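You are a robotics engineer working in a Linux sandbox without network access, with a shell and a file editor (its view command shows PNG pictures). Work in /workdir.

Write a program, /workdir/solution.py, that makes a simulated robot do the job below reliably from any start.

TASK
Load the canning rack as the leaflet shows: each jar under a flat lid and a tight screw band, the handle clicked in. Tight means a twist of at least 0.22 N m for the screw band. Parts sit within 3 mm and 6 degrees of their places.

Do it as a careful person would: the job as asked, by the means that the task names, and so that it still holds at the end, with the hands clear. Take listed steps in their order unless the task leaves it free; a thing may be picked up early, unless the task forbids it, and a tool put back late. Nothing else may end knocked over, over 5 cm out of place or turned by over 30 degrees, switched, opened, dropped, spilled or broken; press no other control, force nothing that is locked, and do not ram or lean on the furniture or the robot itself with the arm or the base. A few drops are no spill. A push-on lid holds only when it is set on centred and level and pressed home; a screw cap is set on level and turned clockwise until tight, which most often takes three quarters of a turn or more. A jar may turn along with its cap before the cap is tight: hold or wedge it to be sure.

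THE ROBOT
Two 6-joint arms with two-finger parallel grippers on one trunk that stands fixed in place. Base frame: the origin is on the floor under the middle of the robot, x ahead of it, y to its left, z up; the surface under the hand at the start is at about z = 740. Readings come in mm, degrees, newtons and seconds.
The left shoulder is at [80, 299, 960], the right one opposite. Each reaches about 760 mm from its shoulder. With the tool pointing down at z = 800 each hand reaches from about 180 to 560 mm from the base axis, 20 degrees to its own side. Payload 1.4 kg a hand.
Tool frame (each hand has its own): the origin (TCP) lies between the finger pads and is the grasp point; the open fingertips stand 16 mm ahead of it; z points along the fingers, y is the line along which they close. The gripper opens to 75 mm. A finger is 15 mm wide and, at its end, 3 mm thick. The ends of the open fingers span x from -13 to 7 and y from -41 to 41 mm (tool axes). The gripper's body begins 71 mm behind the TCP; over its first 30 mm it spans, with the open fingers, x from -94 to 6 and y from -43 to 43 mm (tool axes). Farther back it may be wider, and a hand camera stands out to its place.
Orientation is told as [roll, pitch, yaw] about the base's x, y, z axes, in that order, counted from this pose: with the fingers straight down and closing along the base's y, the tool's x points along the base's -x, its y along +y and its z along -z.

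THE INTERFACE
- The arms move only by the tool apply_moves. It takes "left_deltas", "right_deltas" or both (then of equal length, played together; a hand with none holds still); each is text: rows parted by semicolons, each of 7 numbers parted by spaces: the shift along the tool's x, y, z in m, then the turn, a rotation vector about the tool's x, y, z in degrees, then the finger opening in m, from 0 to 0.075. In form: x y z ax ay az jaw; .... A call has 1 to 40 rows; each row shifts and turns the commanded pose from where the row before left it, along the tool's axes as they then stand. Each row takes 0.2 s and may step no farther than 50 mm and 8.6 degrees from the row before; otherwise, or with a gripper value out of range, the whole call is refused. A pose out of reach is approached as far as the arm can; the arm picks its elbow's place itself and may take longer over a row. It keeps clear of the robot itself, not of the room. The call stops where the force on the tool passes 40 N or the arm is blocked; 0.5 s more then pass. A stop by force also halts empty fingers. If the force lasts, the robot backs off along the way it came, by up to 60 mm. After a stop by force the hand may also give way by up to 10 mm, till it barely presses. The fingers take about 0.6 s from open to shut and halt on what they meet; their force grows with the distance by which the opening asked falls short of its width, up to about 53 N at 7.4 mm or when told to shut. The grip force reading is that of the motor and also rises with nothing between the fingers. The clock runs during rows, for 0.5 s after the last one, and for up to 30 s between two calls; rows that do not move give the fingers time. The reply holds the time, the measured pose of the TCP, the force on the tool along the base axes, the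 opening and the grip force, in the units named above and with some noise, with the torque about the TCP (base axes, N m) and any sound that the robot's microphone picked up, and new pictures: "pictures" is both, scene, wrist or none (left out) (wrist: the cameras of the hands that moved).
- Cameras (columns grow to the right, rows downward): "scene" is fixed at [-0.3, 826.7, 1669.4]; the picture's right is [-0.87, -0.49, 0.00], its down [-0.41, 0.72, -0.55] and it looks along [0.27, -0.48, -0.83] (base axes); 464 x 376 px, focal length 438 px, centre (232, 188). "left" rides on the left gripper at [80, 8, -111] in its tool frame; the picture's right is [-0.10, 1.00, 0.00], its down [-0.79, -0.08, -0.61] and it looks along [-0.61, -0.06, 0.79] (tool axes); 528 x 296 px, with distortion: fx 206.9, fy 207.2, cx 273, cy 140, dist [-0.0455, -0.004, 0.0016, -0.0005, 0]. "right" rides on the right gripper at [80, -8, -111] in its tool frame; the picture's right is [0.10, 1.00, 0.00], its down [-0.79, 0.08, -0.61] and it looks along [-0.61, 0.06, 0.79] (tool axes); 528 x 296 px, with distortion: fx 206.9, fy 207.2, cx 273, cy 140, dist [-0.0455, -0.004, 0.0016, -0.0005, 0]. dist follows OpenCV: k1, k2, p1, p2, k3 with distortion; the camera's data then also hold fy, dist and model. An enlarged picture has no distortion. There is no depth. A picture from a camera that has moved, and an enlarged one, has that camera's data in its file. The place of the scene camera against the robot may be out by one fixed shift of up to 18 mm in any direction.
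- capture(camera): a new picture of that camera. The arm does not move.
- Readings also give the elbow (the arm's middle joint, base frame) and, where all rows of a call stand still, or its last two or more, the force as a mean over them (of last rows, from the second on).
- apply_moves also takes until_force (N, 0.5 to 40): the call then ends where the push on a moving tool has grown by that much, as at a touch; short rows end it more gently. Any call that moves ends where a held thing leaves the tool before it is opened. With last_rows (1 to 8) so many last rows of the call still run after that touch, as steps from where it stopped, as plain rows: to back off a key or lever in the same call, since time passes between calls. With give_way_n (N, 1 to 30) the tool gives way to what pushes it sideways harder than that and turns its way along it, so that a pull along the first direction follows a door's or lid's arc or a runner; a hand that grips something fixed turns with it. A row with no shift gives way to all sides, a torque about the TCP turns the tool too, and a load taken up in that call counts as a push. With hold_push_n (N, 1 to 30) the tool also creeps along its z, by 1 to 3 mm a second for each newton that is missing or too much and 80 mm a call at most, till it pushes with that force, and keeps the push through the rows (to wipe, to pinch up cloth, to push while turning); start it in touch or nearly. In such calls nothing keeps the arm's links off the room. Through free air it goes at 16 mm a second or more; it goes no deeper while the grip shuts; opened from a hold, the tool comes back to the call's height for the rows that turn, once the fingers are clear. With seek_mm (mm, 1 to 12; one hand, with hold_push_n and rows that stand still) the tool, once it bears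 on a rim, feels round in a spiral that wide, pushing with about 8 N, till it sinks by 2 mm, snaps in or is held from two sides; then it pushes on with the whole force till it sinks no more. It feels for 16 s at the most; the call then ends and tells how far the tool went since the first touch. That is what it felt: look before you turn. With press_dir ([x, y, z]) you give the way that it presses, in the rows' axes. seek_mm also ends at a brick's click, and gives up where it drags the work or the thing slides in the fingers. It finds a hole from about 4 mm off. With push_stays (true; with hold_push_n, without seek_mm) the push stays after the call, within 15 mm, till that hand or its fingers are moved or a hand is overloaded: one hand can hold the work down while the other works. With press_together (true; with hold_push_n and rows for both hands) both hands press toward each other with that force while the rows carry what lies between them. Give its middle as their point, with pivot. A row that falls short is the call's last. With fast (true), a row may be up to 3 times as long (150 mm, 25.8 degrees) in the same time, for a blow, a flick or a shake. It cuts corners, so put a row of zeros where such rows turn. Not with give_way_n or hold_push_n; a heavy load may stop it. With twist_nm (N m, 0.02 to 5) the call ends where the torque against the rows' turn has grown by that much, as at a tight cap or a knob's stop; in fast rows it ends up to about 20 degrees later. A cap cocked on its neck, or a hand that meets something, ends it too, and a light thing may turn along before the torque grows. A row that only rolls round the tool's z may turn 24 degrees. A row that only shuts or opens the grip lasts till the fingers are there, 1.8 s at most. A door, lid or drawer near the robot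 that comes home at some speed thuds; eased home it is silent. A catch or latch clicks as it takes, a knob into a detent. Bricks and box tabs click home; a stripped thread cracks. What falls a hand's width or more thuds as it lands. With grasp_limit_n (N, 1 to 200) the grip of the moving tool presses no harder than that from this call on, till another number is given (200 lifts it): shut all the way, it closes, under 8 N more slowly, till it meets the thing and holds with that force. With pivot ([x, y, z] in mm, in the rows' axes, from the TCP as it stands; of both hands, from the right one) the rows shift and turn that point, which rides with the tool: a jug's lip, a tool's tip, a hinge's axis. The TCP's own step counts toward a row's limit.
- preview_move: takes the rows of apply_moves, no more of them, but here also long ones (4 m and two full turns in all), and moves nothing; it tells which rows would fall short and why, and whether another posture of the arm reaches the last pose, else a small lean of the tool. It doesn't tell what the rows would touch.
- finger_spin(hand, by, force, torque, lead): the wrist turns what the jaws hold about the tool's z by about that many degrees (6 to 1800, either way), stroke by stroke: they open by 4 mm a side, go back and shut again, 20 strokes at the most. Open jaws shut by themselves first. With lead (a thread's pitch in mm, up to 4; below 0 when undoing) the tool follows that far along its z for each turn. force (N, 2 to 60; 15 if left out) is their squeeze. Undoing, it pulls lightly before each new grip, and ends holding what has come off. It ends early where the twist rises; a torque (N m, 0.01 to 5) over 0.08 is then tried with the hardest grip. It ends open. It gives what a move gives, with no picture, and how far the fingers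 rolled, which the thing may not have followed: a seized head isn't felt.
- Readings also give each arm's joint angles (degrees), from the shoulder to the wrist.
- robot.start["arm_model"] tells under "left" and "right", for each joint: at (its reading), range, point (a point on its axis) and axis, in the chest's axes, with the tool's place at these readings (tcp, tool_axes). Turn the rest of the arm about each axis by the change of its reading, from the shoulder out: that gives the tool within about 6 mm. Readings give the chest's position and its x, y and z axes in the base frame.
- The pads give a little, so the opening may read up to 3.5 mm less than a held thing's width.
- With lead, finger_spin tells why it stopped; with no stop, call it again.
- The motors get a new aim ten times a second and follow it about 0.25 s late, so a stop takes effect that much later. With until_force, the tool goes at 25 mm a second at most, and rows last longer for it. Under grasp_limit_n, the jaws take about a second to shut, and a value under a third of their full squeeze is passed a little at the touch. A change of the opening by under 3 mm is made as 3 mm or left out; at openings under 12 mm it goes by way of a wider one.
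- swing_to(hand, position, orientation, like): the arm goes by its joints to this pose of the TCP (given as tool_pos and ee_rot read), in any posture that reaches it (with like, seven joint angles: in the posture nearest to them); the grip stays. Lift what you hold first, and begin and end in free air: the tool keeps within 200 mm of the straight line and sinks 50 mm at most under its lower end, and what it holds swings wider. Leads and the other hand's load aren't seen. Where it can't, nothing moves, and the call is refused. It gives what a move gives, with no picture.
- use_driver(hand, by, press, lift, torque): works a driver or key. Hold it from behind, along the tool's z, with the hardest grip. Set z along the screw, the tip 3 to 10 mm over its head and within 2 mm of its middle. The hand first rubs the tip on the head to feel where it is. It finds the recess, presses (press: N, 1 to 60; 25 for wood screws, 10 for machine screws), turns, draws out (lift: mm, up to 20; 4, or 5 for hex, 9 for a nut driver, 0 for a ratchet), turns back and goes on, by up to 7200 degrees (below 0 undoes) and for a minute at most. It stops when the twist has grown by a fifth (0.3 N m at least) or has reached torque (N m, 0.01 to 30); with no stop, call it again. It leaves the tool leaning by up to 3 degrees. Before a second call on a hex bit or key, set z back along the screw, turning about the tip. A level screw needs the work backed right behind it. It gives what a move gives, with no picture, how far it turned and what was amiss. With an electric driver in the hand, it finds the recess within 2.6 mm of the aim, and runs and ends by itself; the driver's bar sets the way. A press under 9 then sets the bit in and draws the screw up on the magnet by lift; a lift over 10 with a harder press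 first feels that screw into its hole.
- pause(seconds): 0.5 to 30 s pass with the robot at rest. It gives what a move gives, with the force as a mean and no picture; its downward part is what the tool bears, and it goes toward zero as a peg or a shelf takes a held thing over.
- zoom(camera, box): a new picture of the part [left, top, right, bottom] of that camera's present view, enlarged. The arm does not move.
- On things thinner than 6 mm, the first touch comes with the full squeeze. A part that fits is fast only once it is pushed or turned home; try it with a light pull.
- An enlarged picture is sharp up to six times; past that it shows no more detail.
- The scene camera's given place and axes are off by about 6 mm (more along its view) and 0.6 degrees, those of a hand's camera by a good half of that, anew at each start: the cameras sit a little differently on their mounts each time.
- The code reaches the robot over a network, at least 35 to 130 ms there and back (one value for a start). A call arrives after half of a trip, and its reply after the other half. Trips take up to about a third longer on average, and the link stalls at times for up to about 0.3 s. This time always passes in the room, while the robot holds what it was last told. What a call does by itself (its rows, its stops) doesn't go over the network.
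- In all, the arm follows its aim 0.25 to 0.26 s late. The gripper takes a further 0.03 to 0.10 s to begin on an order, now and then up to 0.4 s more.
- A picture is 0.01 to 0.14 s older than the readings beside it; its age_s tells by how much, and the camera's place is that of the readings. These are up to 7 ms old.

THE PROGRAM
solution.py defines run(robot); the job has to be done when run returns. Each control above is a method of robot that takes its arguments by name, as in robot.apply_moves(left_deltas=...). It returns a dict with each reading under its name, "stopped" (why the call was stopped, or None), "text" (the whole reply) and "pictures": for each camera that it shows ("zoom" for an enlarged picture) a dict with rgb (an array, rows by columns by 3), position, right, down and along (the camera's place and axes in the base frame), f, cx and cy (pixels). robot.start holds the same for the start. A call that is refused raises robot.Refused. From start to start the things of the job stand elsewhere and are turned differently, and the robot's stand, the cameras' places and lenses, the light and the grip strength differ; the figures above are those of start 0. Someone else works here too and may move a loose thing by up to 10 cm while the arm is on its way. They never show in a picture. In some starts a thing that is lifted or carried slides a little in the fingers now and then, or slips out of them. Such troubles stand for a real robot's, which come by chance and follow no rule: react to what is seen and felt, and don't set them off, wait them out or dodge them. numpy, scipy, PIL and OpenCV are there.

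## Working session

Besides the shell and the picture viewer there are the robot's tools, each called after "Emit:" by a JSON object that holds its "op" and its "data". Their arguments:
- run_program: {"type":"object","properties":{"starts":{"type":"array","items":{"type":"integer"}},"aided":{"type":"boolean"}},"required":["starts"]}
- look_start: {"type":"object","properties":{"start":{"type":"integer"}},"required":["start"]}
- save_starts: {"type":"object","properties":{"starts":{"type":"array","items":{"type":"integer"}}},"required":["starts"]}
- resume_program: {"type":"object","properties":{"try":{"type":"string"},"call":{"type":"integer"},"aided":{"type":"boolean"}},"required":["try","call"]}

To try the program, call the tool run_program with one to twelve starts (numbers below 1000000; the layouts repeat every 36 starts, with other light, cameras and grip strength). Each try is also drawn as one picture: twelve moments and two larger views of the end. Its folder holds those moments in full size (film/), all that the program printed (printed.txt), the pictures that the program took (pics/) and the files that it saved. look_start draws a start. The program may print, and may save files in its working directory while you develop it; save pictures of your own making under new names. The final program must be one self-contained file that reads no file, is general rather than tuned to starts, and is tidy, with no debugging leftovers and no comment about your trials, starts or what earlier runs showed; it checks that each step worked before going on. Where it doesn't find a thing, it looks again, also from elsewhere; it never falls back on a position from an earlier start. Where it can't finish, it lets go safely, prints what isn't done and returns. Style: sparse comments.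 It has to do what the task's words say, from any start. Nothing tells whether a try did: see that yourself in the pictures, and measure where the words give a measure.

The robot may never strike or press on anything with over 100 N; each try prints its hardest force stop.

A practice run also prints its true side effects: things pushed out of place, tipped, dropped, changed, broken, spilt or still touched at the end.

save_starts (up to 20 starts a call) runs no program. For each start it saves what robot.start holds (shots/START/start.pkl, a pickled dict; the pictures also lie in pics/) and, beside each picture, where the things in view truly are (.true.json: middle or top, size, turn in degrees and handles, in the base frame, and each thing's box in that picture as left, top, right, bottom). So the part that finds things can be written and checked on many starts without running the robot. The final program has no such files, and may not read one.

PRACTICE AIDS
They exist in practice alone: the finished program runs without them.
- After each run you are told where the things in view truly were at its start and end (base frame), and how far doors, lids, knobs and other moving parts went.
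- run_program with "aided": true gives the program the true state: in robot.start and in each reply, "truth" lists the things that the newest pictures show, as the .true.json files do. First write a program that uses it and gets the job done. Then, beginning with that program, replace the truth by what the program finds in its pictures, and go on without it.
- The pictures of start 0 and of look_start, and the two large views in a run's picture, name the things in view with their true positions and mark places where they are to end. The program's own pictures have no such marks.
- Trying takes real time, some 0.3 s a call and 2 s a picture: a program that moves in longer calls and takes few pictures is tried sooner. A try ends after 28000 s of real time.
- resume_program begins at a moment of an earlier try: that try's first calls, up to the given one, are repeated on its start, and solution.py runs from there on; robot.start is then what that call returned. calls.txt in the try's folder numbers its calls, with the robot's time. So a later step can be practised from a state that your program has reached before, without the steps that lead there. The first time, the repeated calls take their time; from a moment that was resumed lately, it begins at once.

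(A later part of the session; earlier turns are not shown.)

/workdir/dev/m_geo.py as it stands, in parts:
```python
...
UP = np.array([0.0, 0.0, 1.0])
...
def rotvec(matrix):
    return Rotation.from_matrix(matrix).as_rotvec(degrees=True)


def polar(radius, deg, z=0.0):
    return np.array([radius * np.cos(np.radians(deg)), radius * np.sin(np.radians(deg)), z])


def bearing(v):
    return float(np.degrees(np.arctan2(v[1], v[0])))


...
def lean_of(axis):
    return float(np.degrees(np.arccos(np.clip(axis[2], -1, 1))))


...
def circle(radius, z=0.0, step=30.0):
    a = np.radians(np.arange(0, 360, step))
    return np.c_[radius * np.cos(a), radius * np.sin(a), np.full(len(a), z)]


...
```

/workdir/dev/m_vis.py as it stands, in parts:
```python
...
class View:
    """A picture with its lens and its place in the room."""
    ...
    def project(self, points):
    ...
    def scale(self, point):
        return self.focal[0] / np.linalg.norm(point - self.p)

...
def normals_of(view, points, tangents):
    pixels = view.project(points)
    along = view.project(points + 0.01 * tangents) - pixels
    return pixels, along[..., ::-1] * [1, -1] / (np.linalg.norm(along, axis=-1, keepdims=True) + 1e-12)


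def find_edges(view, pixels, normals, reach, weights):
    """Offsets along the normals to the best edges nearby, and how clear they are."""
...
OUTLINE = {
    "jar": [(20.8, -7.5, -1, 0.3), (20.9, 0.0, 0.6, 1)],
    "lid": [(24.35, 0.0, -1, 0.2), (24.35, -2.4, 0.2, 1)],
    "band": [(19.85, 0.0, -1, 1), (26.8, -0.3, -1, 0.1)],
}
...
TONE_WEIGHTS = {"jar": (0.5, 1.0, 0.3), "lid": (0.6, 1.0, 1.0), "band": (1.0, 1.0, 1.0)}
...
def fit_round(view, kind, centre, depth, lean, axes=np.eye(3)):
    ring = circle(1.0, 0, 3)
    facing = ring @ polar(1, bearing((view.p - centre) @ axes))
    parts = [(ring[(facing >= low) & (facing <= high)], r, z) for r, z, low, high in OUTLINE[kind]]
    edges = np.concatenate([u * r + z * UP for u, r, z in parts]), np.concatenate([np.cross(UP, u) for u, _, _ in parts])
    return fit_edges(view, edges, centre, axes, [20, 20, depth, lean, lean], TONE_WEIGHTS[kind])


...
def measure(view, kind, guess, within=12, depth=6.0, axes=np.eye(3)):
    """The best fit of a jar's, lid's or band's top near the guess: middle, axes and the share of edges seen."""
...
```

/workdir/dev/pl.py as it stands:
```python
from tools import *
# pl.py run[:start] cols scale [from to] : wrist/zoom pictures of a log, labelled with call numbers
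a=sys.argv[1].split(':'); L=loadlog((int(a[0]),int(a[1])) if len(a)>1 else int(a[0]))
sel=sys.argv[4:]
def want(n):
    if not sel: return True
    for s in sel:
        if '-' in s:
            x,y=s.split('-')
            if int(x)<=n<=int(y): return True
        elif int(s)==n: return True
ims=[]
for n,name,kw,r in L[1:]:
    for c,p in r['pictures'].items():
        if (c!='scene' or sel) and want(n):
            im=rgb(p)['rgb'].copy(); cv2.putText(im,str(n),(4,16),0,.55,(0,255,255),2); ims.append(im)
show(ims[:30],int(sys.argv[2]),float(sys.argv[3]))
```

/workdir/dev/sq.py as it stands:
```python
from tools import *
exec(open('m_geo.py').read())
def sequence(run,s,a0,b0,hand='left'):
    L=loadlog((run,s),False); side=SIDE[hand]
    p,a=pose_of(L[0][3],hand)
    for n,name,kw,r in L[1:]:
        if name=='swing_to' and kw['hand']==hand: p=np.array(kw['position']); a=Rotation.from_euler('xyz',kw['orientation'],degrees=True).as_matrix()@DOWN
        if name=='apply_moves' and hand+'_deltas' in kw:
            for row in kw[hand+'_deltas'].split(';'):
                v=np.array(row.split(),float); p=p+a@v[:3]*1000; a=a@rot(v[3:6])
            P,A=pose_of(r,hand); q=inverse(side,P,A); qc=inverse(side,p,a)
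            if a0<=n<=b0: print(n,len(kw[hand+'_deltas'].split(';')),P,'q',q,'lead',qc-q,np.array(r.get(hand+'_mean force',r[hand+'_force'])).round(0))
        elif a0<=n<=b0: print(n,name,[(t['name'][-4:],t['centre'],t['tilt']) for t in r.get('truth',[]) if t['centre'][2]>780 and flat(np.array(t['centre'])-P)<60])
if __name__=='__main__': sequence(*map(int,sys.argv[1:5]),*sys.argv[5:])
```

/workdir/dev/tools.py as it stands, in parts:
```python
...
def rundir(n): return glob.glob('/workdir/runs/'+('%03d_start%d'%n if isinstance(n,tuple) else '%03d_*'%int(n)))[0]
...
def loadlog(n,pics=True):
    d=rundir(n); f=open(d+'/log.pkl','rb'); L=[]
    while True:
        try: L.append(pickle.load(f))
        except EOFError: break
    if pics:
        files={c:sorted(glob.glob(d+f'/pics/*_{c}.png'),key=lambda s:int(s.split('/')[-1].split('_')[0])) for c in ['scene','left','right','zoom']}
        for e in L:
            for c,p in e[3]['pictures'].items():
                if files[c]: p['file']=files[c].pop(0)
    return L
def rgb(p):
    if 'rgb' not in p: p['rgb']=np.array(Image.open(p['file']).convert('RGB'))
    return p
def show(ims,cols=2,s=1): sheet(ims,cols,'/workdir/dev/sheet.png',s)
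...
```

```bash
cd /workdir/dev; cut -c1-140 ../runs/022_start0/notes.txt | grep -v travel | tail -50
```

```text
0 428s resumed 21:0:282
2 434s locate band [588.2 -76.9 763.1] 0.51 9.93 False
4 438s scan ((band [396.4 -93.1 761.0] 0.45) (band [552.5 9.3 761.0] 0.71) (band [579.1 82.9 761.0] 0.42) (band [440.9 82.8 761.0] 0.92) (ba
6 441s locate band [552.2 7.6 763.9] 0.96 0.52 True
6 441s pick left band [552.2 7.6 763.9] (12.25 -15.56 20)
14 451s at [-1.6 -0.1 6.1]
15 453s width 53.70
18 458s hold [0.5 0.0 13.0] [1.7 -0.1 11.2] 0.89 [0.45 0.34 -0.00]
18 458s target lid [483.3 251.6 820.8] [2.8 1.5 -1.9] 0.98 [-0.51 0.28 0.00]
26 467s over -2 0 [-1.7 -1.4 7.3] [-0.32 0.31 -0.41]
28 468s   landed [-2.5 -1.3 2.9] (-1.20 0.00 2.90)
29 470s   wiggled [-2.5 -1.5 2.7] (-2.60 0.30 3.20)
38 480s over -1 0 [0.3 -0.8 7.1] [-0.49 -0.09 -0.20]
40 482s   landed [-0.9 -0.1 2.6] (-2.50 -0.20 3.90)
41 483s   wiggled [-0.9 -0.9 2.6] (-1.50 -1.10 3.10)
50 493s over 0 0 [1.5 -1.9 7.5] [-0.25 -0.53 -0.37]
52 495s   landed [0.3 -1.5 2.7] (-1.10 0.90 3.60)
53 497s   wiggled [0.3 -0.3 2.7] (-0.20 -0.10 2.80)
62 507s over 1 0 [2.0 -0.5 5.9] [-0.36 0.10 -0.13]
64 508s   landed [1.2 -1.5 2.8] (-1.50 -0.50 4.60)
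65 510s   wiggled [1.1 -1.6 2.7] (-0.90 0.20 4.50)
71 516s over 2 0 [3.9 -0.1 8.5] [0.16 -0.28 -0.17]
73 518s   landed [2.2 1.5 2.3] (-2.50 1.10 5.10)
74 520s   wiggled [2.2 1.0 2.5] (-2.30 -0.50 4.10)
78 524s over -3 0 [-1.6 -0.3 6.9] [0.10 -0.17 -0.17]
80 525s   landed [-4.4 0.7 -4.0] (-1.00 0.10 0.80)
89 535s over -4 0 [-4.5 0.5 6.6] [-0.33 -0.40 -0.08]
91 537s   landed [-6.9 0.1 -4.3] (-1.00 0.00 0.20)
100 547s over -5 0 [-4.7 0.4 4.7] [-0.37 0.10 -0.08]
102 548s   landed [-6.7 -0.2 -4.0] (0.00 -0.60 0.90)
111 558s over -6 0 [-5.7 0.3 4.9] [-0.04 0.25 -0.02]
113 560s   landed [-6.5 -0.7 -4.2] (-1.50 -0.10 0.00)
122 570s over -2 1 [-3.3 0.1 4.4] [-0.08 0.70 -0.12]
124 572s   landed [-5.9 -0.7 -3.8] (0.40 0.00 2.10)
133 582s over -2 2 [-3.9 -0.8 6.5] [0.24 0.64 -0.35]
135 583s   landed [-5.9 -0.8 -3.9] (-0.10 0.30 1.30)
144 594s over -2 3 [-4.9 -0.8 6.8] [1.39 -0.02 -0.37]
146 595s   landed [-6.4 -1.4 -3.6] (0.10 0.20 1.40)
155 605s over -2 -1 [-3.5 -2.0 4.4] [0.41 0.52 -0.11]
157 607s   landed [-6.4 -1.7 -3.8] (-1.50 1.00 1.20)
166 617s over -2 -2 [-3.8 -0.7 5.1] [0.64 0.28 0.04]
168 618s   landed [-6.5 -0.9 -3.8] (1.00 0.70 1.40)
177 629s over -2 -3 [-3.4 -2.0 4.5] [0.55 0.90 0.35]
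179 630s   landed [-6.1 -1.1 -3.6] (0.40 0.40 0.70)
188 640s over -2 0 [-4.1 -1.4 4.4] [0.45 0.61 -0.13]
190 642s   landed [-6.5 -1.4 -3.8] (-2.00 0.10 1.00)
```

```bash
cd /workdir/dev; python3 sq.py 22 0 19 53 | cut -c1-170; python3 pl.py 22:0 4 0.8 26 28 40 52 73 78 80 89
```

```text
19 5 [480.8 249.7 855.1] q [ 6.26 28.82 97.25 33.38 88.05 -2.01] lead [ 0.34  1.66  1.9  -1.47 -1.   -0.19] [0. 0. 1.]
20 3 [481.2 249.7 855. ] q [ 6.17 28.84 97.27 33.25 87.85 -1.99] lead [ 0.16  1.2   0.73 -0.59 -0.18  0.08] [-0.  0.  0.]
21 3 [481.7 250.  855.5] q [ 6.2  28.73 97.36 33.07 88.05 -1.96] lead [ 0.05  1.33  0.66 -0.46 -0.42  0.06] [-1.  0. -1.]
22 3 [483.2 250.6 855.8] q [ 6.21 28.74 97.31 32.79 88.35 -1.95] lead [ 0.06  1.19  0.79 -0.28 -0.49  0.08] [-0. -0. -0.]
23 3 [481.4 251.  855.3] q [ 6.07 28.82 97.23 33.31 88.05 -1.99] lead [ 0.21  1.14  0.83 -0.8  -0.14  0.14] [-2. -0.  0.]
24 3 [481.2 250.4 855.6] q [ 5.96 28.7  97.35 33.21 87.54 -2.  ] lead [ 0.19  1.33  0.62 -0.56 -0.09  0.11] [-2. -0.  0.]
25 3 [481.2 249.9 855.7] q [ 6.03 28.71 97.32 33.24 87.53 -2.03] lead [ 0.01  1.21  0.78 -0.72 -0.36  0.12] [-1. -0. -0.]
26 zoom [(' jar', [481.0, 251.0, 784.0], 0), (' lid', [481.0, 251.0, 821.0], 0)]
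27 4 [479.9 249.9 849.8] q [ 6.06 29.57 97.29 33.21 87.6  -1.92] lead [ 0.06  3.33  1.16  0.1  -0.39 -0.05] [-1.  0.  3.]
28 zoom [(' jar', [481.0, 251.0, 784.0], 0), (' lid', [481.0, 251.0, 821.0], 1)]
29 5 [480.  249.7 849.9] q [ 6.08 29.59 97.24 33.24 87.58 -1.99] lead [ 0.07  2.79  1.18 -0.01 -0.29  0.15] [-3.  0.  3.]
30 4 [481.2 250.4 860.9] q [ 5.97 28.99 95.45 35.73 87.58 -2.  ] lead [ 0.14 -0.79  0.26 -0.15 -0.3   0.15] [ 0. -1. -1.]
31 3 [480.6 249.6 858.3] q [ 6.28 28.28 97.36 33.51 88.12 -1.79] lead [ 0.3  -0.2   1.5  -1.48  0.07  0.62] [ 2. -0. -0.]
32 3 [484.1 249.9 855.6] q [ 6.22 28.81 97.31 32.54 88.18 -1.85] lead [ 0.14  1.01  0.8  -0.13 -0.37  0.15] [-0. -0. -1.]
33 3 [483.7 250.7 855.6] q [ 6.08 28.79 97.31 32.65 88.07 -1.89] lead [ 0.21  1.23  0.74 -0.36 -0.27  0.13] [-0.  0.  0.]
34 3 [482.8 250.1 855.3] q [ 5.94 28.82 97.3  32.85 87.46 -1.93] lead [ 0.21  1.18  0.76 -0.56  0.    0.14] [-1.  0. -0.]
35 3 [482.8 250.1 855.3] q [ 5.94 28.82 97.3  32.85 87.46 -1.93] lead [ 0.07  1.21  0.75 -0.52 -0.37  0.09] [-1.  0.  0.]
36 3 [482.9 250.2 855.4] q [ 5.92 28.83 97.26 32.88 87.45 -1.94] lead [ 0.09  1.2   0.79 -0.55 -0.21  0.11] [-0. -1.  0.]
37 3 [483.  250.1 855.5] q [ 5.93 28.77 97.36 32.75 87.45 -1.93] lead [ 0.06  1.28  0.65 -0.37 -0.24  0.08] [-0. -0.  0.]
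38 zoom [(' jar', [481.0, 251.0, 784.0], 0), (' lid', [481.0, 252.0, 821.0], 0)]
39 4 [481.5 250.6 849.6] q [ 5.9  29.58 97.4  32.7  87.47 -1.97] lead [ 0.13  3.34  1.1   0.13 -0.32  0.12] [-2. -0.  4.]
40 zoom [(' jar', [481.0, 251.0, 784.0], 0), (' lid', [481.0, 252.0, 821.0], 0)]
41 5 [481.6 250.3 849.9] q [ 5.94 29.58 97.32 32.77 87.48 -1.94] lead [ 0.05  2.81  1.2  -0.03 -0.32  0.03] [-2. -1.  3.]
42 4 [482.8 250.  862.4] q [ 5.96 28.65 95.74 35.08 87.48 -1.91] lead [-0.01 -0.45  0.05  0.02 -0.33  0.  ] [ 1.  1. -2.]
43 3 [481.  250.6 857.4] q [ 6.1  28.34 97.51 33.21 87.98 -1.87] lead [ 0.14 -0.06  1.04 -1.07  0.21  0.51] [ 2. -0. -0.]
44 3 [486.7 249.3 857.9] q [ 6.17 28.39 97.6  31.67 87.93 -1.88] lead [ 0.    1.4   0.65  0.35 -0.32  0.11] [ 0. -0. -0.]
45 3 [485.6 250.7 857.7] q [ 6.16 28.44 97.47 32.13 88.33 -1.9 ] lead [ 0.08  1.15  0.87 -0.42 -0.48  0.11] [ 0.  1. -0.]
46 3 [484.9 249.3 856. ] q [ 6.2  28.64 97.54 32.07 87.96 -1.86] lead [ 0.03  1.24  0.67 -0.19 -0.18  0.06] [-1.  1.  1.]
47 3 [485.1 251.1 856.1] q [ 6.15 28.62 97.55 32.07 88.44 -1.9 ] lead [ 0.13  1.24  0.73 -0.26 -0.53  0.15] [-1.  1.  1.]
48 3 [484.2 250.4 856. ] q [ 6.03 28.64 97.51 32.31 87.84 -1.93] lead [ 0.2   1.2   0.78 -0.52 -0.11  0.13] [ 0. -0. -0.]
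49 3 [483.9 249.2 856. ] q [ 6.15 28.61 97.56 32.3  87.75 -1.91] lead [-0.05  1.24  0.7  -0.41 -0.4   0.07] [ 0. -1. -1.]
50 zoom [(' jar', [481.0, 251.0, 784.0], 0), (' lid', [481.0, 252.0, 821.0], 0)]
51 4 [482.4 249.3 849.7] q [ 6.17 29.54 97.49 32.33 87.78 -1.9 ] lead [ 0.07  3.28  1.2   0.06 -0.36  0.07] [-1.  1.  4.]
52 zoom [(' jar', [481.0, 251.0, 784.0], 0), (' lid', [480.0, 252.0, 821.0], 0)]
53 5 [482.5 249.9 850. ] q [ 6.09 29.44 97.59 32.23 87.79 -1.88] lead [ 0.17  2.91  1.03  0.16 -0.33  0.06] [-0. -0.  3.]
```

View /workdir/dev/sheet.png

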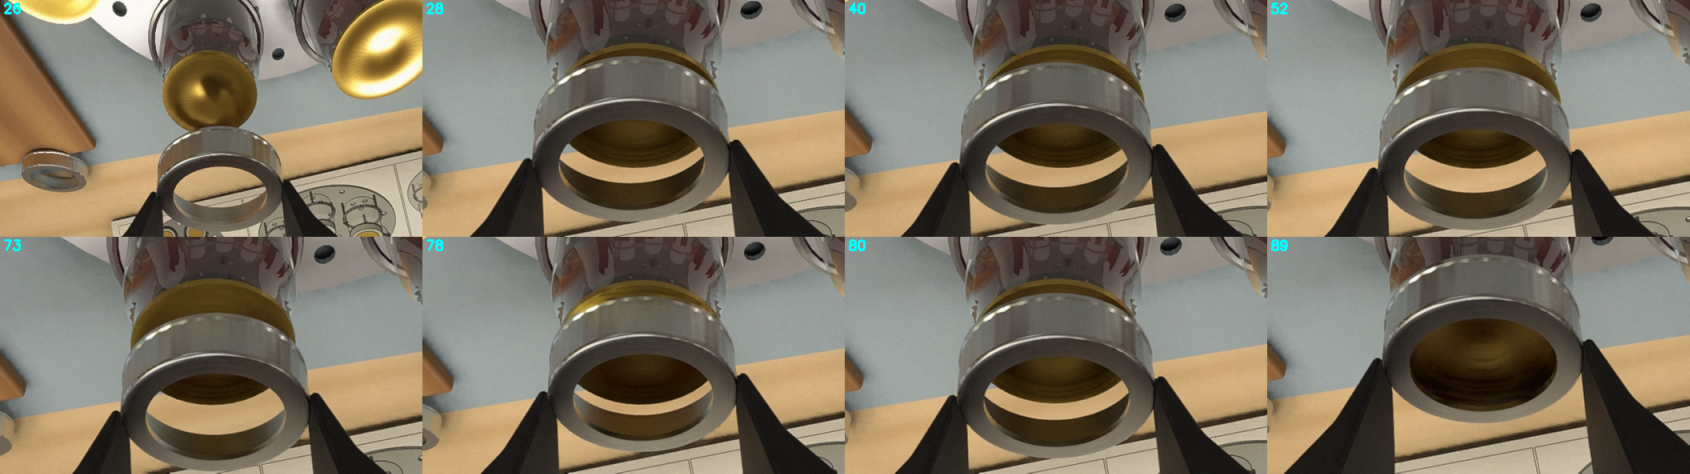

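```bash
cd /workdir/dev; ls ../runs/022_start0/pics | head -8; ls ../runs/021_start0/pics | head -8; python3 - <<'E'
import re
s=open('tools.py').read()
s=s.replace("""        for e in L:
            for c,p in e[3]['pictures'].items():
                if files[c]: p['file']=files[c].pop(0)
""","""        for e in L[::-1]:
            for c,p in e[3].get('pictures',{}).items():
                if files[c]: p['file']=files[c].pop()
""")
open('tools.py','w').write(s)
E
cat > bias.py <<'E'
from tools import *
exec(open('m_geo.py').read()); exec(open('m_vis.py').read())
import re
def vecs(l): return [np.array(x.split(),float) for x in re.findall(r'\[(.*?)\]',l)]
NAME={'jar':'jelly','lid':'flat','band':'band'}; HALF={'jar':37,'lid':2.4,'band':7}
def collect(run,starts):
  out=[]
  for s in starts:
    L=loadlog((run,s)); N=open(rundir((run,s))+'/notes.txt').read().splitlines()
    f=open(rundir((run,s))+'/states.pkl','rb'); S=[]
    while True:
        try: S.append(pickle.load(f))
        except EOFError: break
    tr=[t for t in L[0][3]['truth'] if 'rack' in t['name']][0]['centre']
    rack0=S[0][1]['job']['rack']; shift=np.r_[rack0[:2]-tr[:2],0]
    for i,l in enumerate(N):
        w=l.split(); 
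        if len(w)<4 or w[2] not in('locate','target','hold'): continue
        n=int(w[0]); e=L[n][3]
        if 'zoom' not in e['pictures'] or not e.get('note'): continue
        p,ax=e['note']['pose']
        if w[2]=='hold':
            c=p+ax@vecs(l)[1]; kind={True:'lid'}.get(e['note']['width']<50,None) or ('band' if i+1<len(N) and ' target lid' in N[i+1] else 'jar')
        else: c=vecs(l)[0]; kind=w[3]
        if kind not in NAME: continue
        T=[np.array(t['centre'])+HALF[kind]*UP+shift for t in e.get('truth') or [] if NAME[kind] in t['name'] and t['tilt']<3]
        T=[t for t in T if np.linalg.norm(t-c)<9]
        if not T: continue
        cam=e['note']['camera']
        if np.linalg.norm(cam[0]-c)>330: continue
        out.append(dict(s=s,n=n,role=w[2],kind=kind,c=c,t=T[0],pic=e['pictures']['zoom'],cam=cam,p=p,ax=ax,width=e['note']['width'],right=cam[0][1]<-60 and cam[0][0]<330 and False))
  return out
if __name__=='__main__':
    D=collect(21,(0,1,2,4,6,7,9,12,13,17)); pickle.dump(D,open('D21.pkl','wb'))
    for kind in NAME:
        for role in ('locate','target','hold'):
            R=[d for d in D if d['kind']==kind and d['role']==role]
            if not R: continue
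            dist=np.array([np.linalg.norm(d['t']-d['cam'][0]) for d in R]); err=np.array([np.linalg.norm(d['c']-d['cam'][0]) for d in R])-dist
            ang=np.array([lean_of((d['cam'][0]-d['t'])/np.linalg.norm(d['t']-d['cam'][0])) for d in R])
            for lo,hi in((0,45),(45,58),(58,90)):
                m=(ang>lo)&(ang<=hi)
                if m.any(): print(kind,role,lo,hi,m.sum(),'dist %.0f err %.2f sd %.2f  %%=%.2f'%(dist[m].mean(),np.median(err[m]),err[m].std(),100*np.median(err[m]/dist[m])), 'dz %.2f'%np.median([ (d['c']-d['t'])[2] for d,k in zip(R,m) if k]))
E
python3 bias.py
```

```text
322_zoom.json
322_zoom.png
323_left.json
323_left.png
324_right.json
324_right.png
327_zoom.json
327_zoom.png
000_left.json
000_left.png
000_right.json
000_right.png
000_scene.json
000_scene.png
006_zoom.json
006_zoom.png
jar locate 0 45 114 dist 170 err 1.48 sd 1.65  %=0.89 dz -1.50
jar locate 45 58 4 dist 163 err 1.23 sd 1.65  %=0.77 dz -1.70
jar locate 58 90 4 dist 153 err 1.83 sd 2.30  %=1.18 dz -1.55
jar target 0 45 53 dist 178 err 2.62 sd 1.08  %=1.52 dz -3.00
jar target 45 58 5 dist 180 err -0.20 sd 1.38  %=-0.11 dz -1.40
jar target 58 90 1 dist 180 err 1.71 sd 0.00  %=0.95 dz -1.50
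jar hold 45 58 53 dist 128 err -0.17 sd 1.72  %=-0.13 dz -0.97
jar hold 58 90 9 dist 134 err -0.71 sd 3.67  %=-0.54 dz -1.34
lid locate 0 45 93 dist 178 err 0.94 sd 1.47  %=0.54 dz -1.00
lid locate 45 58 15 dist 168 err 0.16 sd 1.40  %=0.09 dz -0.90
lid locate 58 90 1 dist 160 err 6.03 sd 0.00  %=3.76 dz 1.70
lid target 0 45 4 dist 182 err 2.21 sd 0.43  %=1.21 dz -2.35
lid target 45 58 7 dist 183 err 1.91 sd 0.98  %=1.03 dz -1.70
lid target 58 90 3 dist 191 err -0.13 sd 0.78  %=-0.07 dz -0.70
lid hold 0 45 32 dist 145 err 1.88 sd 0.89  %=1.27 dz -2.02
lid hold 45 58 17 dist 147 err 0.58 sd 0.87  %=0.41 dz -1.14
lid hold 58 90 8 dist 145 err 0.93 sd 2.31  %=0.66 dz -1.01
band locate 0 45 16 dist 151 err 0.35 sd 0.56  %=0.23 dz -0.05
band locate 45 58 1 dist 174 err -1.34 sd 0.00  %=-0.77 dz 0.00
band locate 58 90 5 dist 160 err -1.32 sd 1.00  %=-0.79 dz 0.30
band hold 0 45 3 dist 142 err -1.37 sd 0.51  %=-0.95 dz 0.24
band hold 58 90 2 dist 150 err 0.59 sd 0.03  %=0.40 dz 0.22
```

```bash
cd /workdir/dev; cat > ov.py <<'E'
from tools import *
exec(open('m_geo.py').read()); exec(open('m_vis.py').read())
def overlay(view,kind,c,axes,size=560,extra=()):
    px=view.project(c+circle(33,-3,30)@axes.T); lo=px.min(0); hi=px.max(0); mid=(lo+hi)/2; half=(hi-lo).max()/2; k=size/(2*half)
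    M=np.array([[k,0,size/2-k*mid[0]],[0,k,size*0.4-k*mid[1]]])
    im=cv2.warpAffine(view.rgb,M,(size,int(size*0.8)),flags=cv2.INTER_CUBIC)
    im=(255*(im/255.)**0.7).astype(np.uint8)
    ring=circle(1.0,0,9); facing=ring@polar(1,bearing((view.p-c)@axes))
    for r,z,lo,hi in list(OUTLINE[kind])+list(extra):
        for q in view.project(c+(ring[(facing>=lo)&(facing<=hi)]*r+z*UP)@axes.T)@M[:,:2].T+M[:,2]:
            cv2.circle(im,(int(q[0]*16),int(q[1]*16)),20,(0,255,0) if (r,z,lo,hi) in OUTLINE[kind] else (255,0,255),-1,cv2.LINE_AA,4)
    return im
if __name__=='__main__':
    D=pickle.load(open('D21.pkl','rb')); kind,role=sys.argv[1:3]; R=[d for d in D if d['kind']==kind and d['role']==role]
    ims=[]
    for d in R[::max(1,len(R)//6)][:6]:
        v=View(rgb(d['pic']),*d['cam']); c,a,sh=measure(v,kind,d['c'],3,6.0)
        im=overlay(v,kind,c,a,extra=[(26.8,-14,0.1,1),(25,-14,-1,-0.5)] if kind=='band' else []); cv2.putText(im,f"{d['s']}:{d['n']} {sh:.2f}",(4,16),0,.55,(0,255,255),2); ims.append(im)
    show(ims,3,1)
E
python3 ov.py lid hold; cp sheet.png s1.png; python3 ov.py lid target; cp sheet.png s2.png;  python3 ov.py band locate
```

```text
(no output)
```

View /workdir/dev/s1.png

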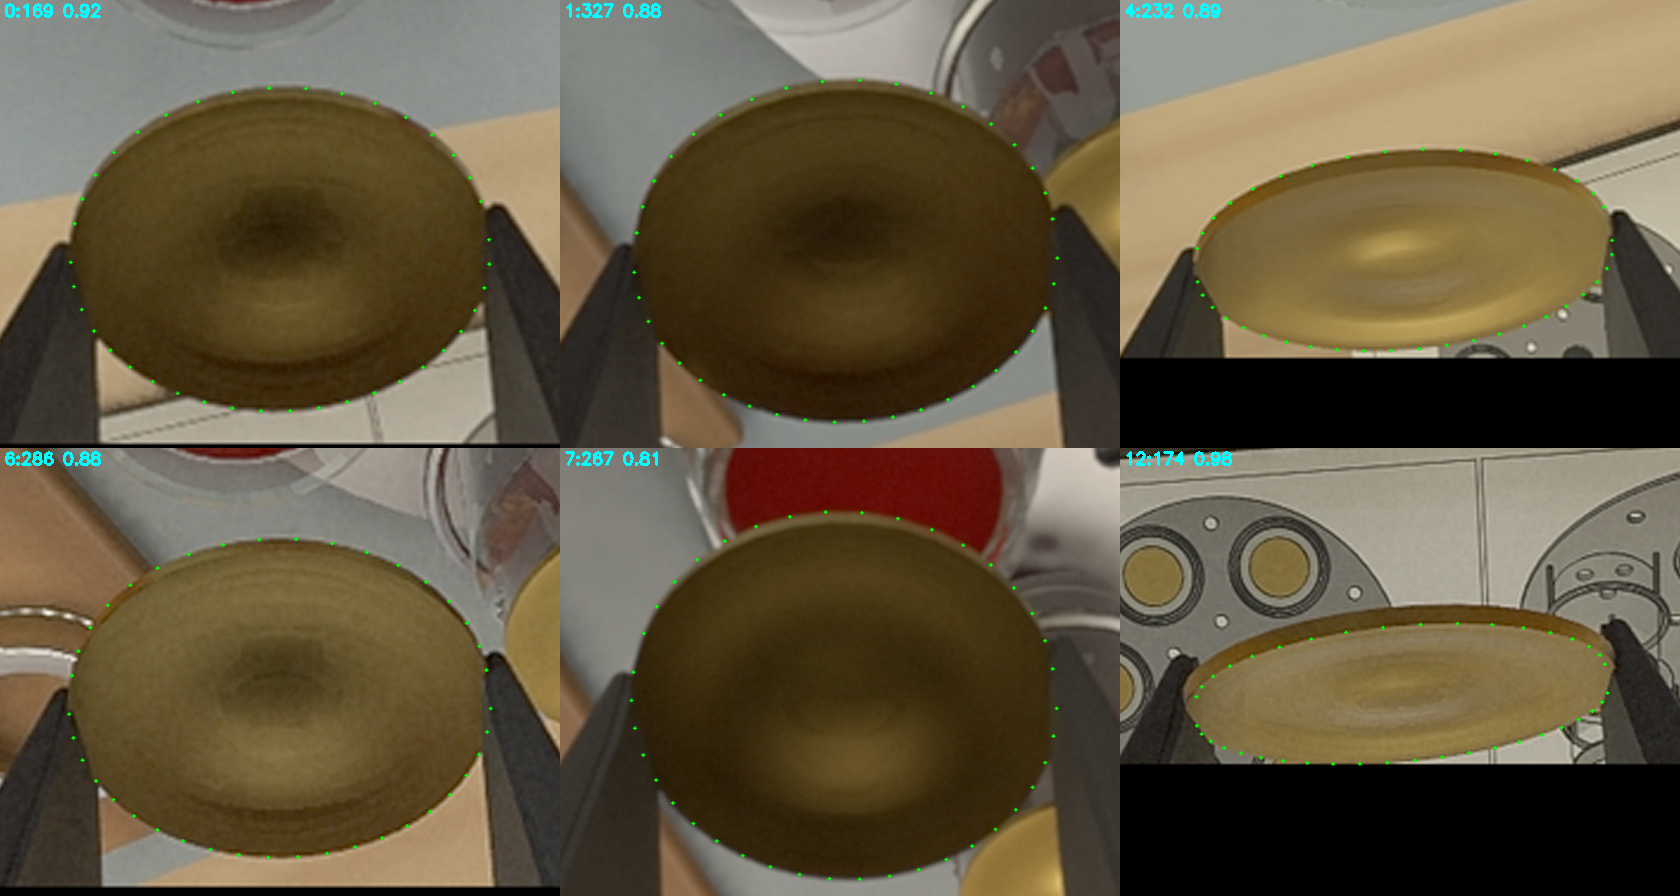

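View /workdir/dev/sheet.png

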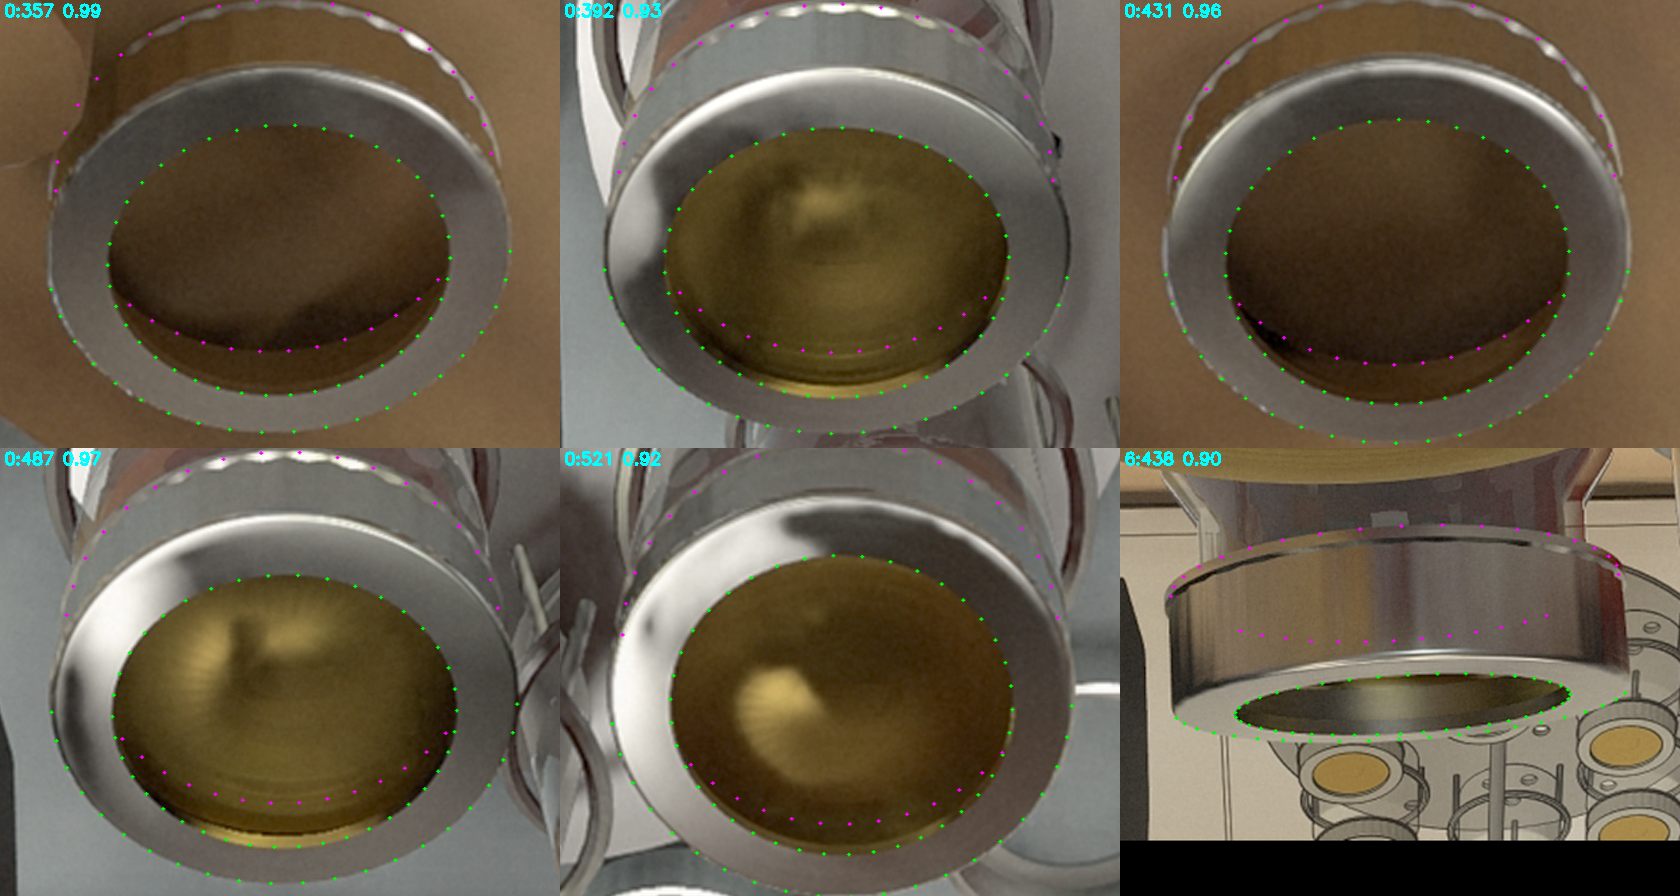

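```bash
cd /workdir/dev; cat > geo.py <<'E'
from tools import *
exec(open('m_geo.py').read()); exec(open('m_vis.py').read())
D=pickle.load(open('D21.pkl','rb')); kind=sys.argv[1]
# residual (mm, outward) of each outline part against facing, with the lean held at zero
R=[d for d in D if d['kind']==kind and d['role']!='hold']
def parts_of(view,c,outline):
    ring=circle(1.0,0,3); facing=ring@polar(1,bearing(view.p-c))
    P=[(ring[(facing>=lo)&(facing<=hi)],r,z,facing[(facing>=lo)&(facing<=hi)],i) for i,(r,z,lo,hi) in enumerate(outline)]
    return np.concatenate([u*r+z*UP for u,r,z,f,i in P]),np.concatenate([np.cross(UP,u) for u,*_ in P]),np.concatenate([f for *_,f,i in P]),np.concatenate([[i]*len(f) for *_,f,i in P]),np.concatenate([u for u,*_ in P])
out=eval(sys.argv[2]) if len(sys.argv)>2 else OUTLINE[kind]; OUTLINE[kind]=out
rows=[];st=[]
for d in R:
    v=View(rgb(d['pic']),*d['cam']); c0,a0,sh=measure(v,kind,d['c'],3,6.0)
    if sh<0.8 or lean_of(a0[:,2])>2.5: continue
    c,a,sh=fit_round(v,kind,c0,20.0,0.3)
    pts,tan,f,idx,u=parts_of(v,c,out); px,nr=normals_of(v,c+pts@a.T,tan@a.T)
    off,cl=find_edges(v,px,nr,3.0,TONE_WEIGHTS[kind]); sgn=np.sign(((v.project(c+(pts+u)@a.T)-px)*nr).sum(1))
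    ang=lean_of((v.p-c)/np.linalg.norm(v.p-c)); dist=np.linalg.norm(d['t']-v.p)
    rows+=[(ang,i,ff,o*s/v.scale(c)) for i,ff,o,s,k in zip(idx,f,off,sgn,cl) if k>0.4]
    st.append((ang,rotvec(a0)@polar(1,bearing(c-v.p)+90),np.linalg.norm(c-v.p)-dist,np.linalg.norm(c0-v.p)-dist,dist,d['s'],c[2]>800))
rows=np.array(rows); st=np.array(st)
for lo,hi in((0,36),(36,45),(45,58),(58,90)):
    m=(st[:,0]>lo)&(st[:,0]<=hi)
    if not m.any(): continue
    print(lo,hi,m.sum(),'free lean %.2f sd %.2f'%(np.median(st[m,1]),st[m,1].std()),'err level %.2f sd %.2f free %.2f sd %.2f'%(np.median(st[m,2]),st[m,2].std(),np.median(st[m,3]),st[m,3].std()))
    for i in range(len(out)):
        r=rows[(rows[:,0]>lo)&(rows[:,0]<=hi)&(rows[:,1]==i)]
        print('   part',i,[ '%.2f'%np.median(r[k,3]) if k.sum()>3 else '-' for a in np.arange(-1,1,.25) for k in [(r[:,2]>=a)&(r[:,2]<a+.25)]])
for s in np.unique(st[:,5]): print(int(s),[ '%.1f/%.1f'%(np.median(st[m,2]),st[m,2].std()) for rack in (0,1) for m in [(st[:,5]==s)&(st[:,6]==rack)] if m.any()],end='; ')
E
python3 geo.py lid; echo; python3 geo.py band; echo; python3 geo.py jar
```

```text
0 36 67 free lean 0.29 sd 0.93 err level 1.63 sd 1.47 free 1.32 sd 1.26
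   part 0 ['-0.02', '0.00', '0.01', '0.03', '0.05', '-', '-', '-']
   part 1 ['-', '-', '-', '-', '0.10', '0.02', '-0.01', '-0.03']
36 45 26 free lean 0.10 sd 0.98 err level 0.60 sd 2.32 free 0.38 sd 1.70
   part 0 ['-0.02', '0.00', '0.04', '0.03', '0.06', '-', '-', '-']
   part 1 ['-', '-', '-', '-', '0.03', '0.02', '0.01', '-0.01']
45 58 23 free lean 0.08 sd 1.00 err level 1.56 sd 2.20 free 0.42 sd 1.38
   part 0 ['-0.01', '-0.01', '0.00', '0.05', '0.09', '-', '-', '-']
   part 1 ['-', '-', '-', '-', '0.02', '0.05', '-0.00', '-0.01']
58 90 4 free lean 0.24 sd 0.80 err level 0.81 sd 4.92 free 0.63 sd 2.59
   part 0 ['-0.03', '-0.05', '-0.00', '0.03', '0.06', '-', '-', '-']
   part 1 ['-', '-', '-', '-', '0.10', '0.04', '-0.02', '-0.01']
0 ['0.4/0.2', '2.7/0.9']; 1 ['0.2/1.2', '3.4/1.0']; 2 ['-1.0/1.2', '-0.5/0.9']; 4 ['0.6/1.7', '1.7/0.5']; 6 ['4.1/1.1', '1.0/0.7']; 7 ['-0.3/0.8', '2.1/0.6']; 9 ['2.0/1.7', '2.9/0.7']; 12 ['11.7/0.0']; 13 ['-0.4/1.4', '1.7/0.7']; 17 ['-1.9/1.1', '1.9/0.6']; 
0 36 2 free lean -0.14 sd 0.60 err level 0.10 sd 0.19 free 0.19 sd 0.64
   part 0 ['0.10', '0.06', '-0.02', '-0.12', '-0.02', '0.01', '-0.00', '0.02']
   part 1 ['-0.08', '-0.07', '-0.03', '0.13', '-0.27', '-', '-', '-']
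36 45 13 free lean -0.30 sd 0.19 err level 0.13 sd 0.65 free 0.29 sd 0.57
   part 0 ['0.05', '0.01', '-0.00', '-0.07', '-0.05', '-0.00', '-0.01', '0.02']
   part 1 ['0.01', '-0.04', '-0.08', '-0.00', '0.12', '-', '-', '-']
45 58 2 free lean -0.03 sd 0.04 err level -0.44 sd 0.92 free -0.42 sd 0.90
   part 0 ['0.02', '0.01', '0.02', '-0.01', '0.01', '0.03', '0.01', '0.00']
   part 1 ['0.01', '-0.02', '-0.06', '-0.07', '0.06', '-', '-', '-']
58 90 5 free lean -0.30 sd 0.19 err level -1.45 sd 1.01 free -1.35 sd 1.02
   part 0 ['-0.01', '-0.01', '-0.01', '-0.02', '-0.02', '-0.01', '0.00', '0.01']
   part 1 ['0.09', '0.03', '-0.02', '-0.02', '0.07', '-', '-', '-']
0 ['-0.9/0.5', '0.2/0.6']; 1 ['-0.5/0.0']; 6 ['-1.5/0.0', '0.0/0.7']; 7 ['-2.4/0.2']; 
0 36 100 free lean 0.00 sd 0.00 err level 2.09 sd 1.26 free 2.08 sd 1.30
   part 0 ['-0.00', '0.01', '-0.01', '0.01', '-0.04', '-0.52', '-', '-']
   part 1 ['-', '-', '-', '-', '-', '-', '0.02', '-0.01']
36 45 60 free lean -0.00 sd 0.00 err level 1.48 sd 1.95 free 1.44 sd 1.99
   part 0 ['0.00', '-0.00', '-0.00', '-0.00', '-0.17', '-0.71', '-', '-']
   part 1 ['-', '-', '-', '-', '-', '-', '0.00', '-0.00']
45 58 9 free lean -0.00 sd 0.00 err level 0.11 sd 1.49 free -0.02 sd 1.73
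   part 0 ['0.02', '-0.02', '-0.03', '-0.01', '0.14', '0.03', '-', '-']
   part 1 ['-', '-', '-', '-', '-', '-', '-0.24', '0.03']
58 90 5 free lean 0.00 sd 0.00 err level 1.28 sd 1.85 free 1.79 sd 2.10
   part 0 ['-0.02', '-0.02', '-0.01', '0.03', '0.26', '0.42', '-', '-']
   part 1 ['-', '-', '-', '-', '-', '-', '0.02', '-0.04']
0 ['1.9/1.6']; 1 ['2.6/0.8']; 2 ['0.5/1.2']; 4 ['1.3/0.6']; 6 ['1.2/1.1']; 7 ['3.0/0.9']; 9 ['3.4/1.0']; 12 ['0.7/2.3']; 13 ['1.6/0.9']; 17 ['3.2/0.7']; 
```

```bash
cd /workdir/dev; python3 geo.py lid "[(24.2,-0.1,-1,0.2),(24.2,-2.05,0.2,1)]"; echo; python3 geo.py lid "[(24.2,-0.15,-1,0.15),(24.2,-2.15,0.15,1)]" | grep -v "^0 \['"; cat > ov2.py <<'E'
from ov import *
L=loadlog((22,0)); ims=[]
for n in (18,26,28,73,78,80):
    e=L[n][3]; v=View(rgb(e['pictures']['zoom']),*e['note']['camera']); p,ax=e['note']['pose']
    c,a,sh=measure(v,'band',p+ax@[1.7,-.1,11.2],5,4.0); print(n,(c-p)@ax,sh,rotvec(a))
    ims.append(overlay(v,'band',c,a,extra=[(27.2,-14,0.1,1),(25,-14,-1,-0.5)]))
show(ims,3,1)
E
python3 ov2.py
```

```text
0 36 69 free lean 0.02 sd 0.98 err level 0.08 sd 1.46 free 0.11 sd 1.24
   part 0 ['-0.01', '0.01', '0.00', '0.01', '0.02', '-', '-', '-']
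   part 1 ['-', '-', '-', '-', '0.04', '-0.00', '-0.00', '-0.00']
36 45 26 free lean -0.30 sd 1.01 err level -1.16 sd 2.15 free -1.03 sd 1.68
   part 0 ['0.00', '0.01', '0.02', '-0.00', '-0.02', '-', '-', '-']
   part 1 ['-', '-', '-', '-', '-0.04', '-0.03', '0.00', '0.01']
45 58 23 free lean -0.39 sd 1.02 err level -0.29 sd 1.87 free -0.95 sd 1.33
   part 0 ['0.02', '-0.00', '-0.00', '-0.01', '-0.00', '-', '-', '-']
   part 1 ['-', '-', '-', '-', '-0.06', '0.01', '-0.00', '0.01']
58 90 4 free lean -0.23 sd 0.83 err level -1.28 sd 4.22 free -1.05 sd 2.58
   part 0 ['0.02', '-0.01', '0.00', '-0.02', '-0.04', '-', '-', '-']
   part 1 ['-', '-', '-', '-', '-0.02', '0.01', '-0.01', '0.02']
0 ['-1.1/0.2', '1.2/0.8']; 1 ['-1.3/0.9', '1.9/1.1']; 2 ['-2.6/1.0', '-2.2/0.9']; 4 ['-0.8/1.3', '0.6/0.6']; 6 ['1.7/0.8', '-0.7/0.8']; 7 ['-1.9/0.8', '0.2/0.7']; 9 ['0.4/1.4', '1.5/0.9']; 12 ['7.9/0.0']; 13 ['-1.9/1.3', '0.0/0.9']; 17 ['-3.6/1.2', '0.4/0.5']; 
0 36 69 free lean 0.12 sd 0.98 err level 0.06 sd 1.46 free 0.02 sd 1.23
   part 0 ['-0.01', '0.00', '0.00', '0.01', '0.02', '-', '-', '-']
   part 1 ['-', '-', '-', '-', '0.08', '0.00', '0.00', '-0.00']
36 45 26 free lean -0.13 sd 1.02 err level -1.14 sd 2.16 free -1.04 sd 1.66
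   part 0 ['0.00', '0.01', '0.02', '0.00', '-0.02', '-', '-', '-']
   part 1 ['-', '-', '-', '-', '0.00', '-0.03', '0.00', '0.00']
45 58 23 free lean -0.35 sd 1.02 err level -0.20 sd 1.89 free -0.93 sd 1.34
   part 0 ['0.01', '-0.00', '-0.00', '0.00', '0.01', '-', '-', '-']
   part 1 ['-', '-', '-', '-', '-0.04', '0.01', '-0.00', '0.01']
58 90 4 free lean -0.18 sd 0.82 err level -1.21 sd 4.28 free -1.02 sd 2.58
   part 0 ['0.01', '-0.01', '-0.03', '-0.01', '-0.05', '-', '-', '-']
   part 1 ['-', '-', '-', '-', '-0.03', '0.02', '-0.01', '0.02']
18 [ 1.61 -0.09 11.27] 0.8478260869565217 [0.44 0.31 0.  ]
26 [ 1.26 -0.17 11.67] 0.8907103825136612 [-0.24  0.25  0.  ]
28 [ 1.01 -0.18 11.98] 0.9234972677595629 [-0.27  0.3   0.  ]
73 [ 1.29 -0.07 11.53] 0.9184782608695652 [0.3  0.59 0.  ]
78 [ 1.27 -0.14 11.61] 0.8586956521739131 [ 0.14 -0.12  0.  ]
80 [ 1.01 -0.13 12.03] 0.9510869565217391 [0.12 0.29 0.  ]
```

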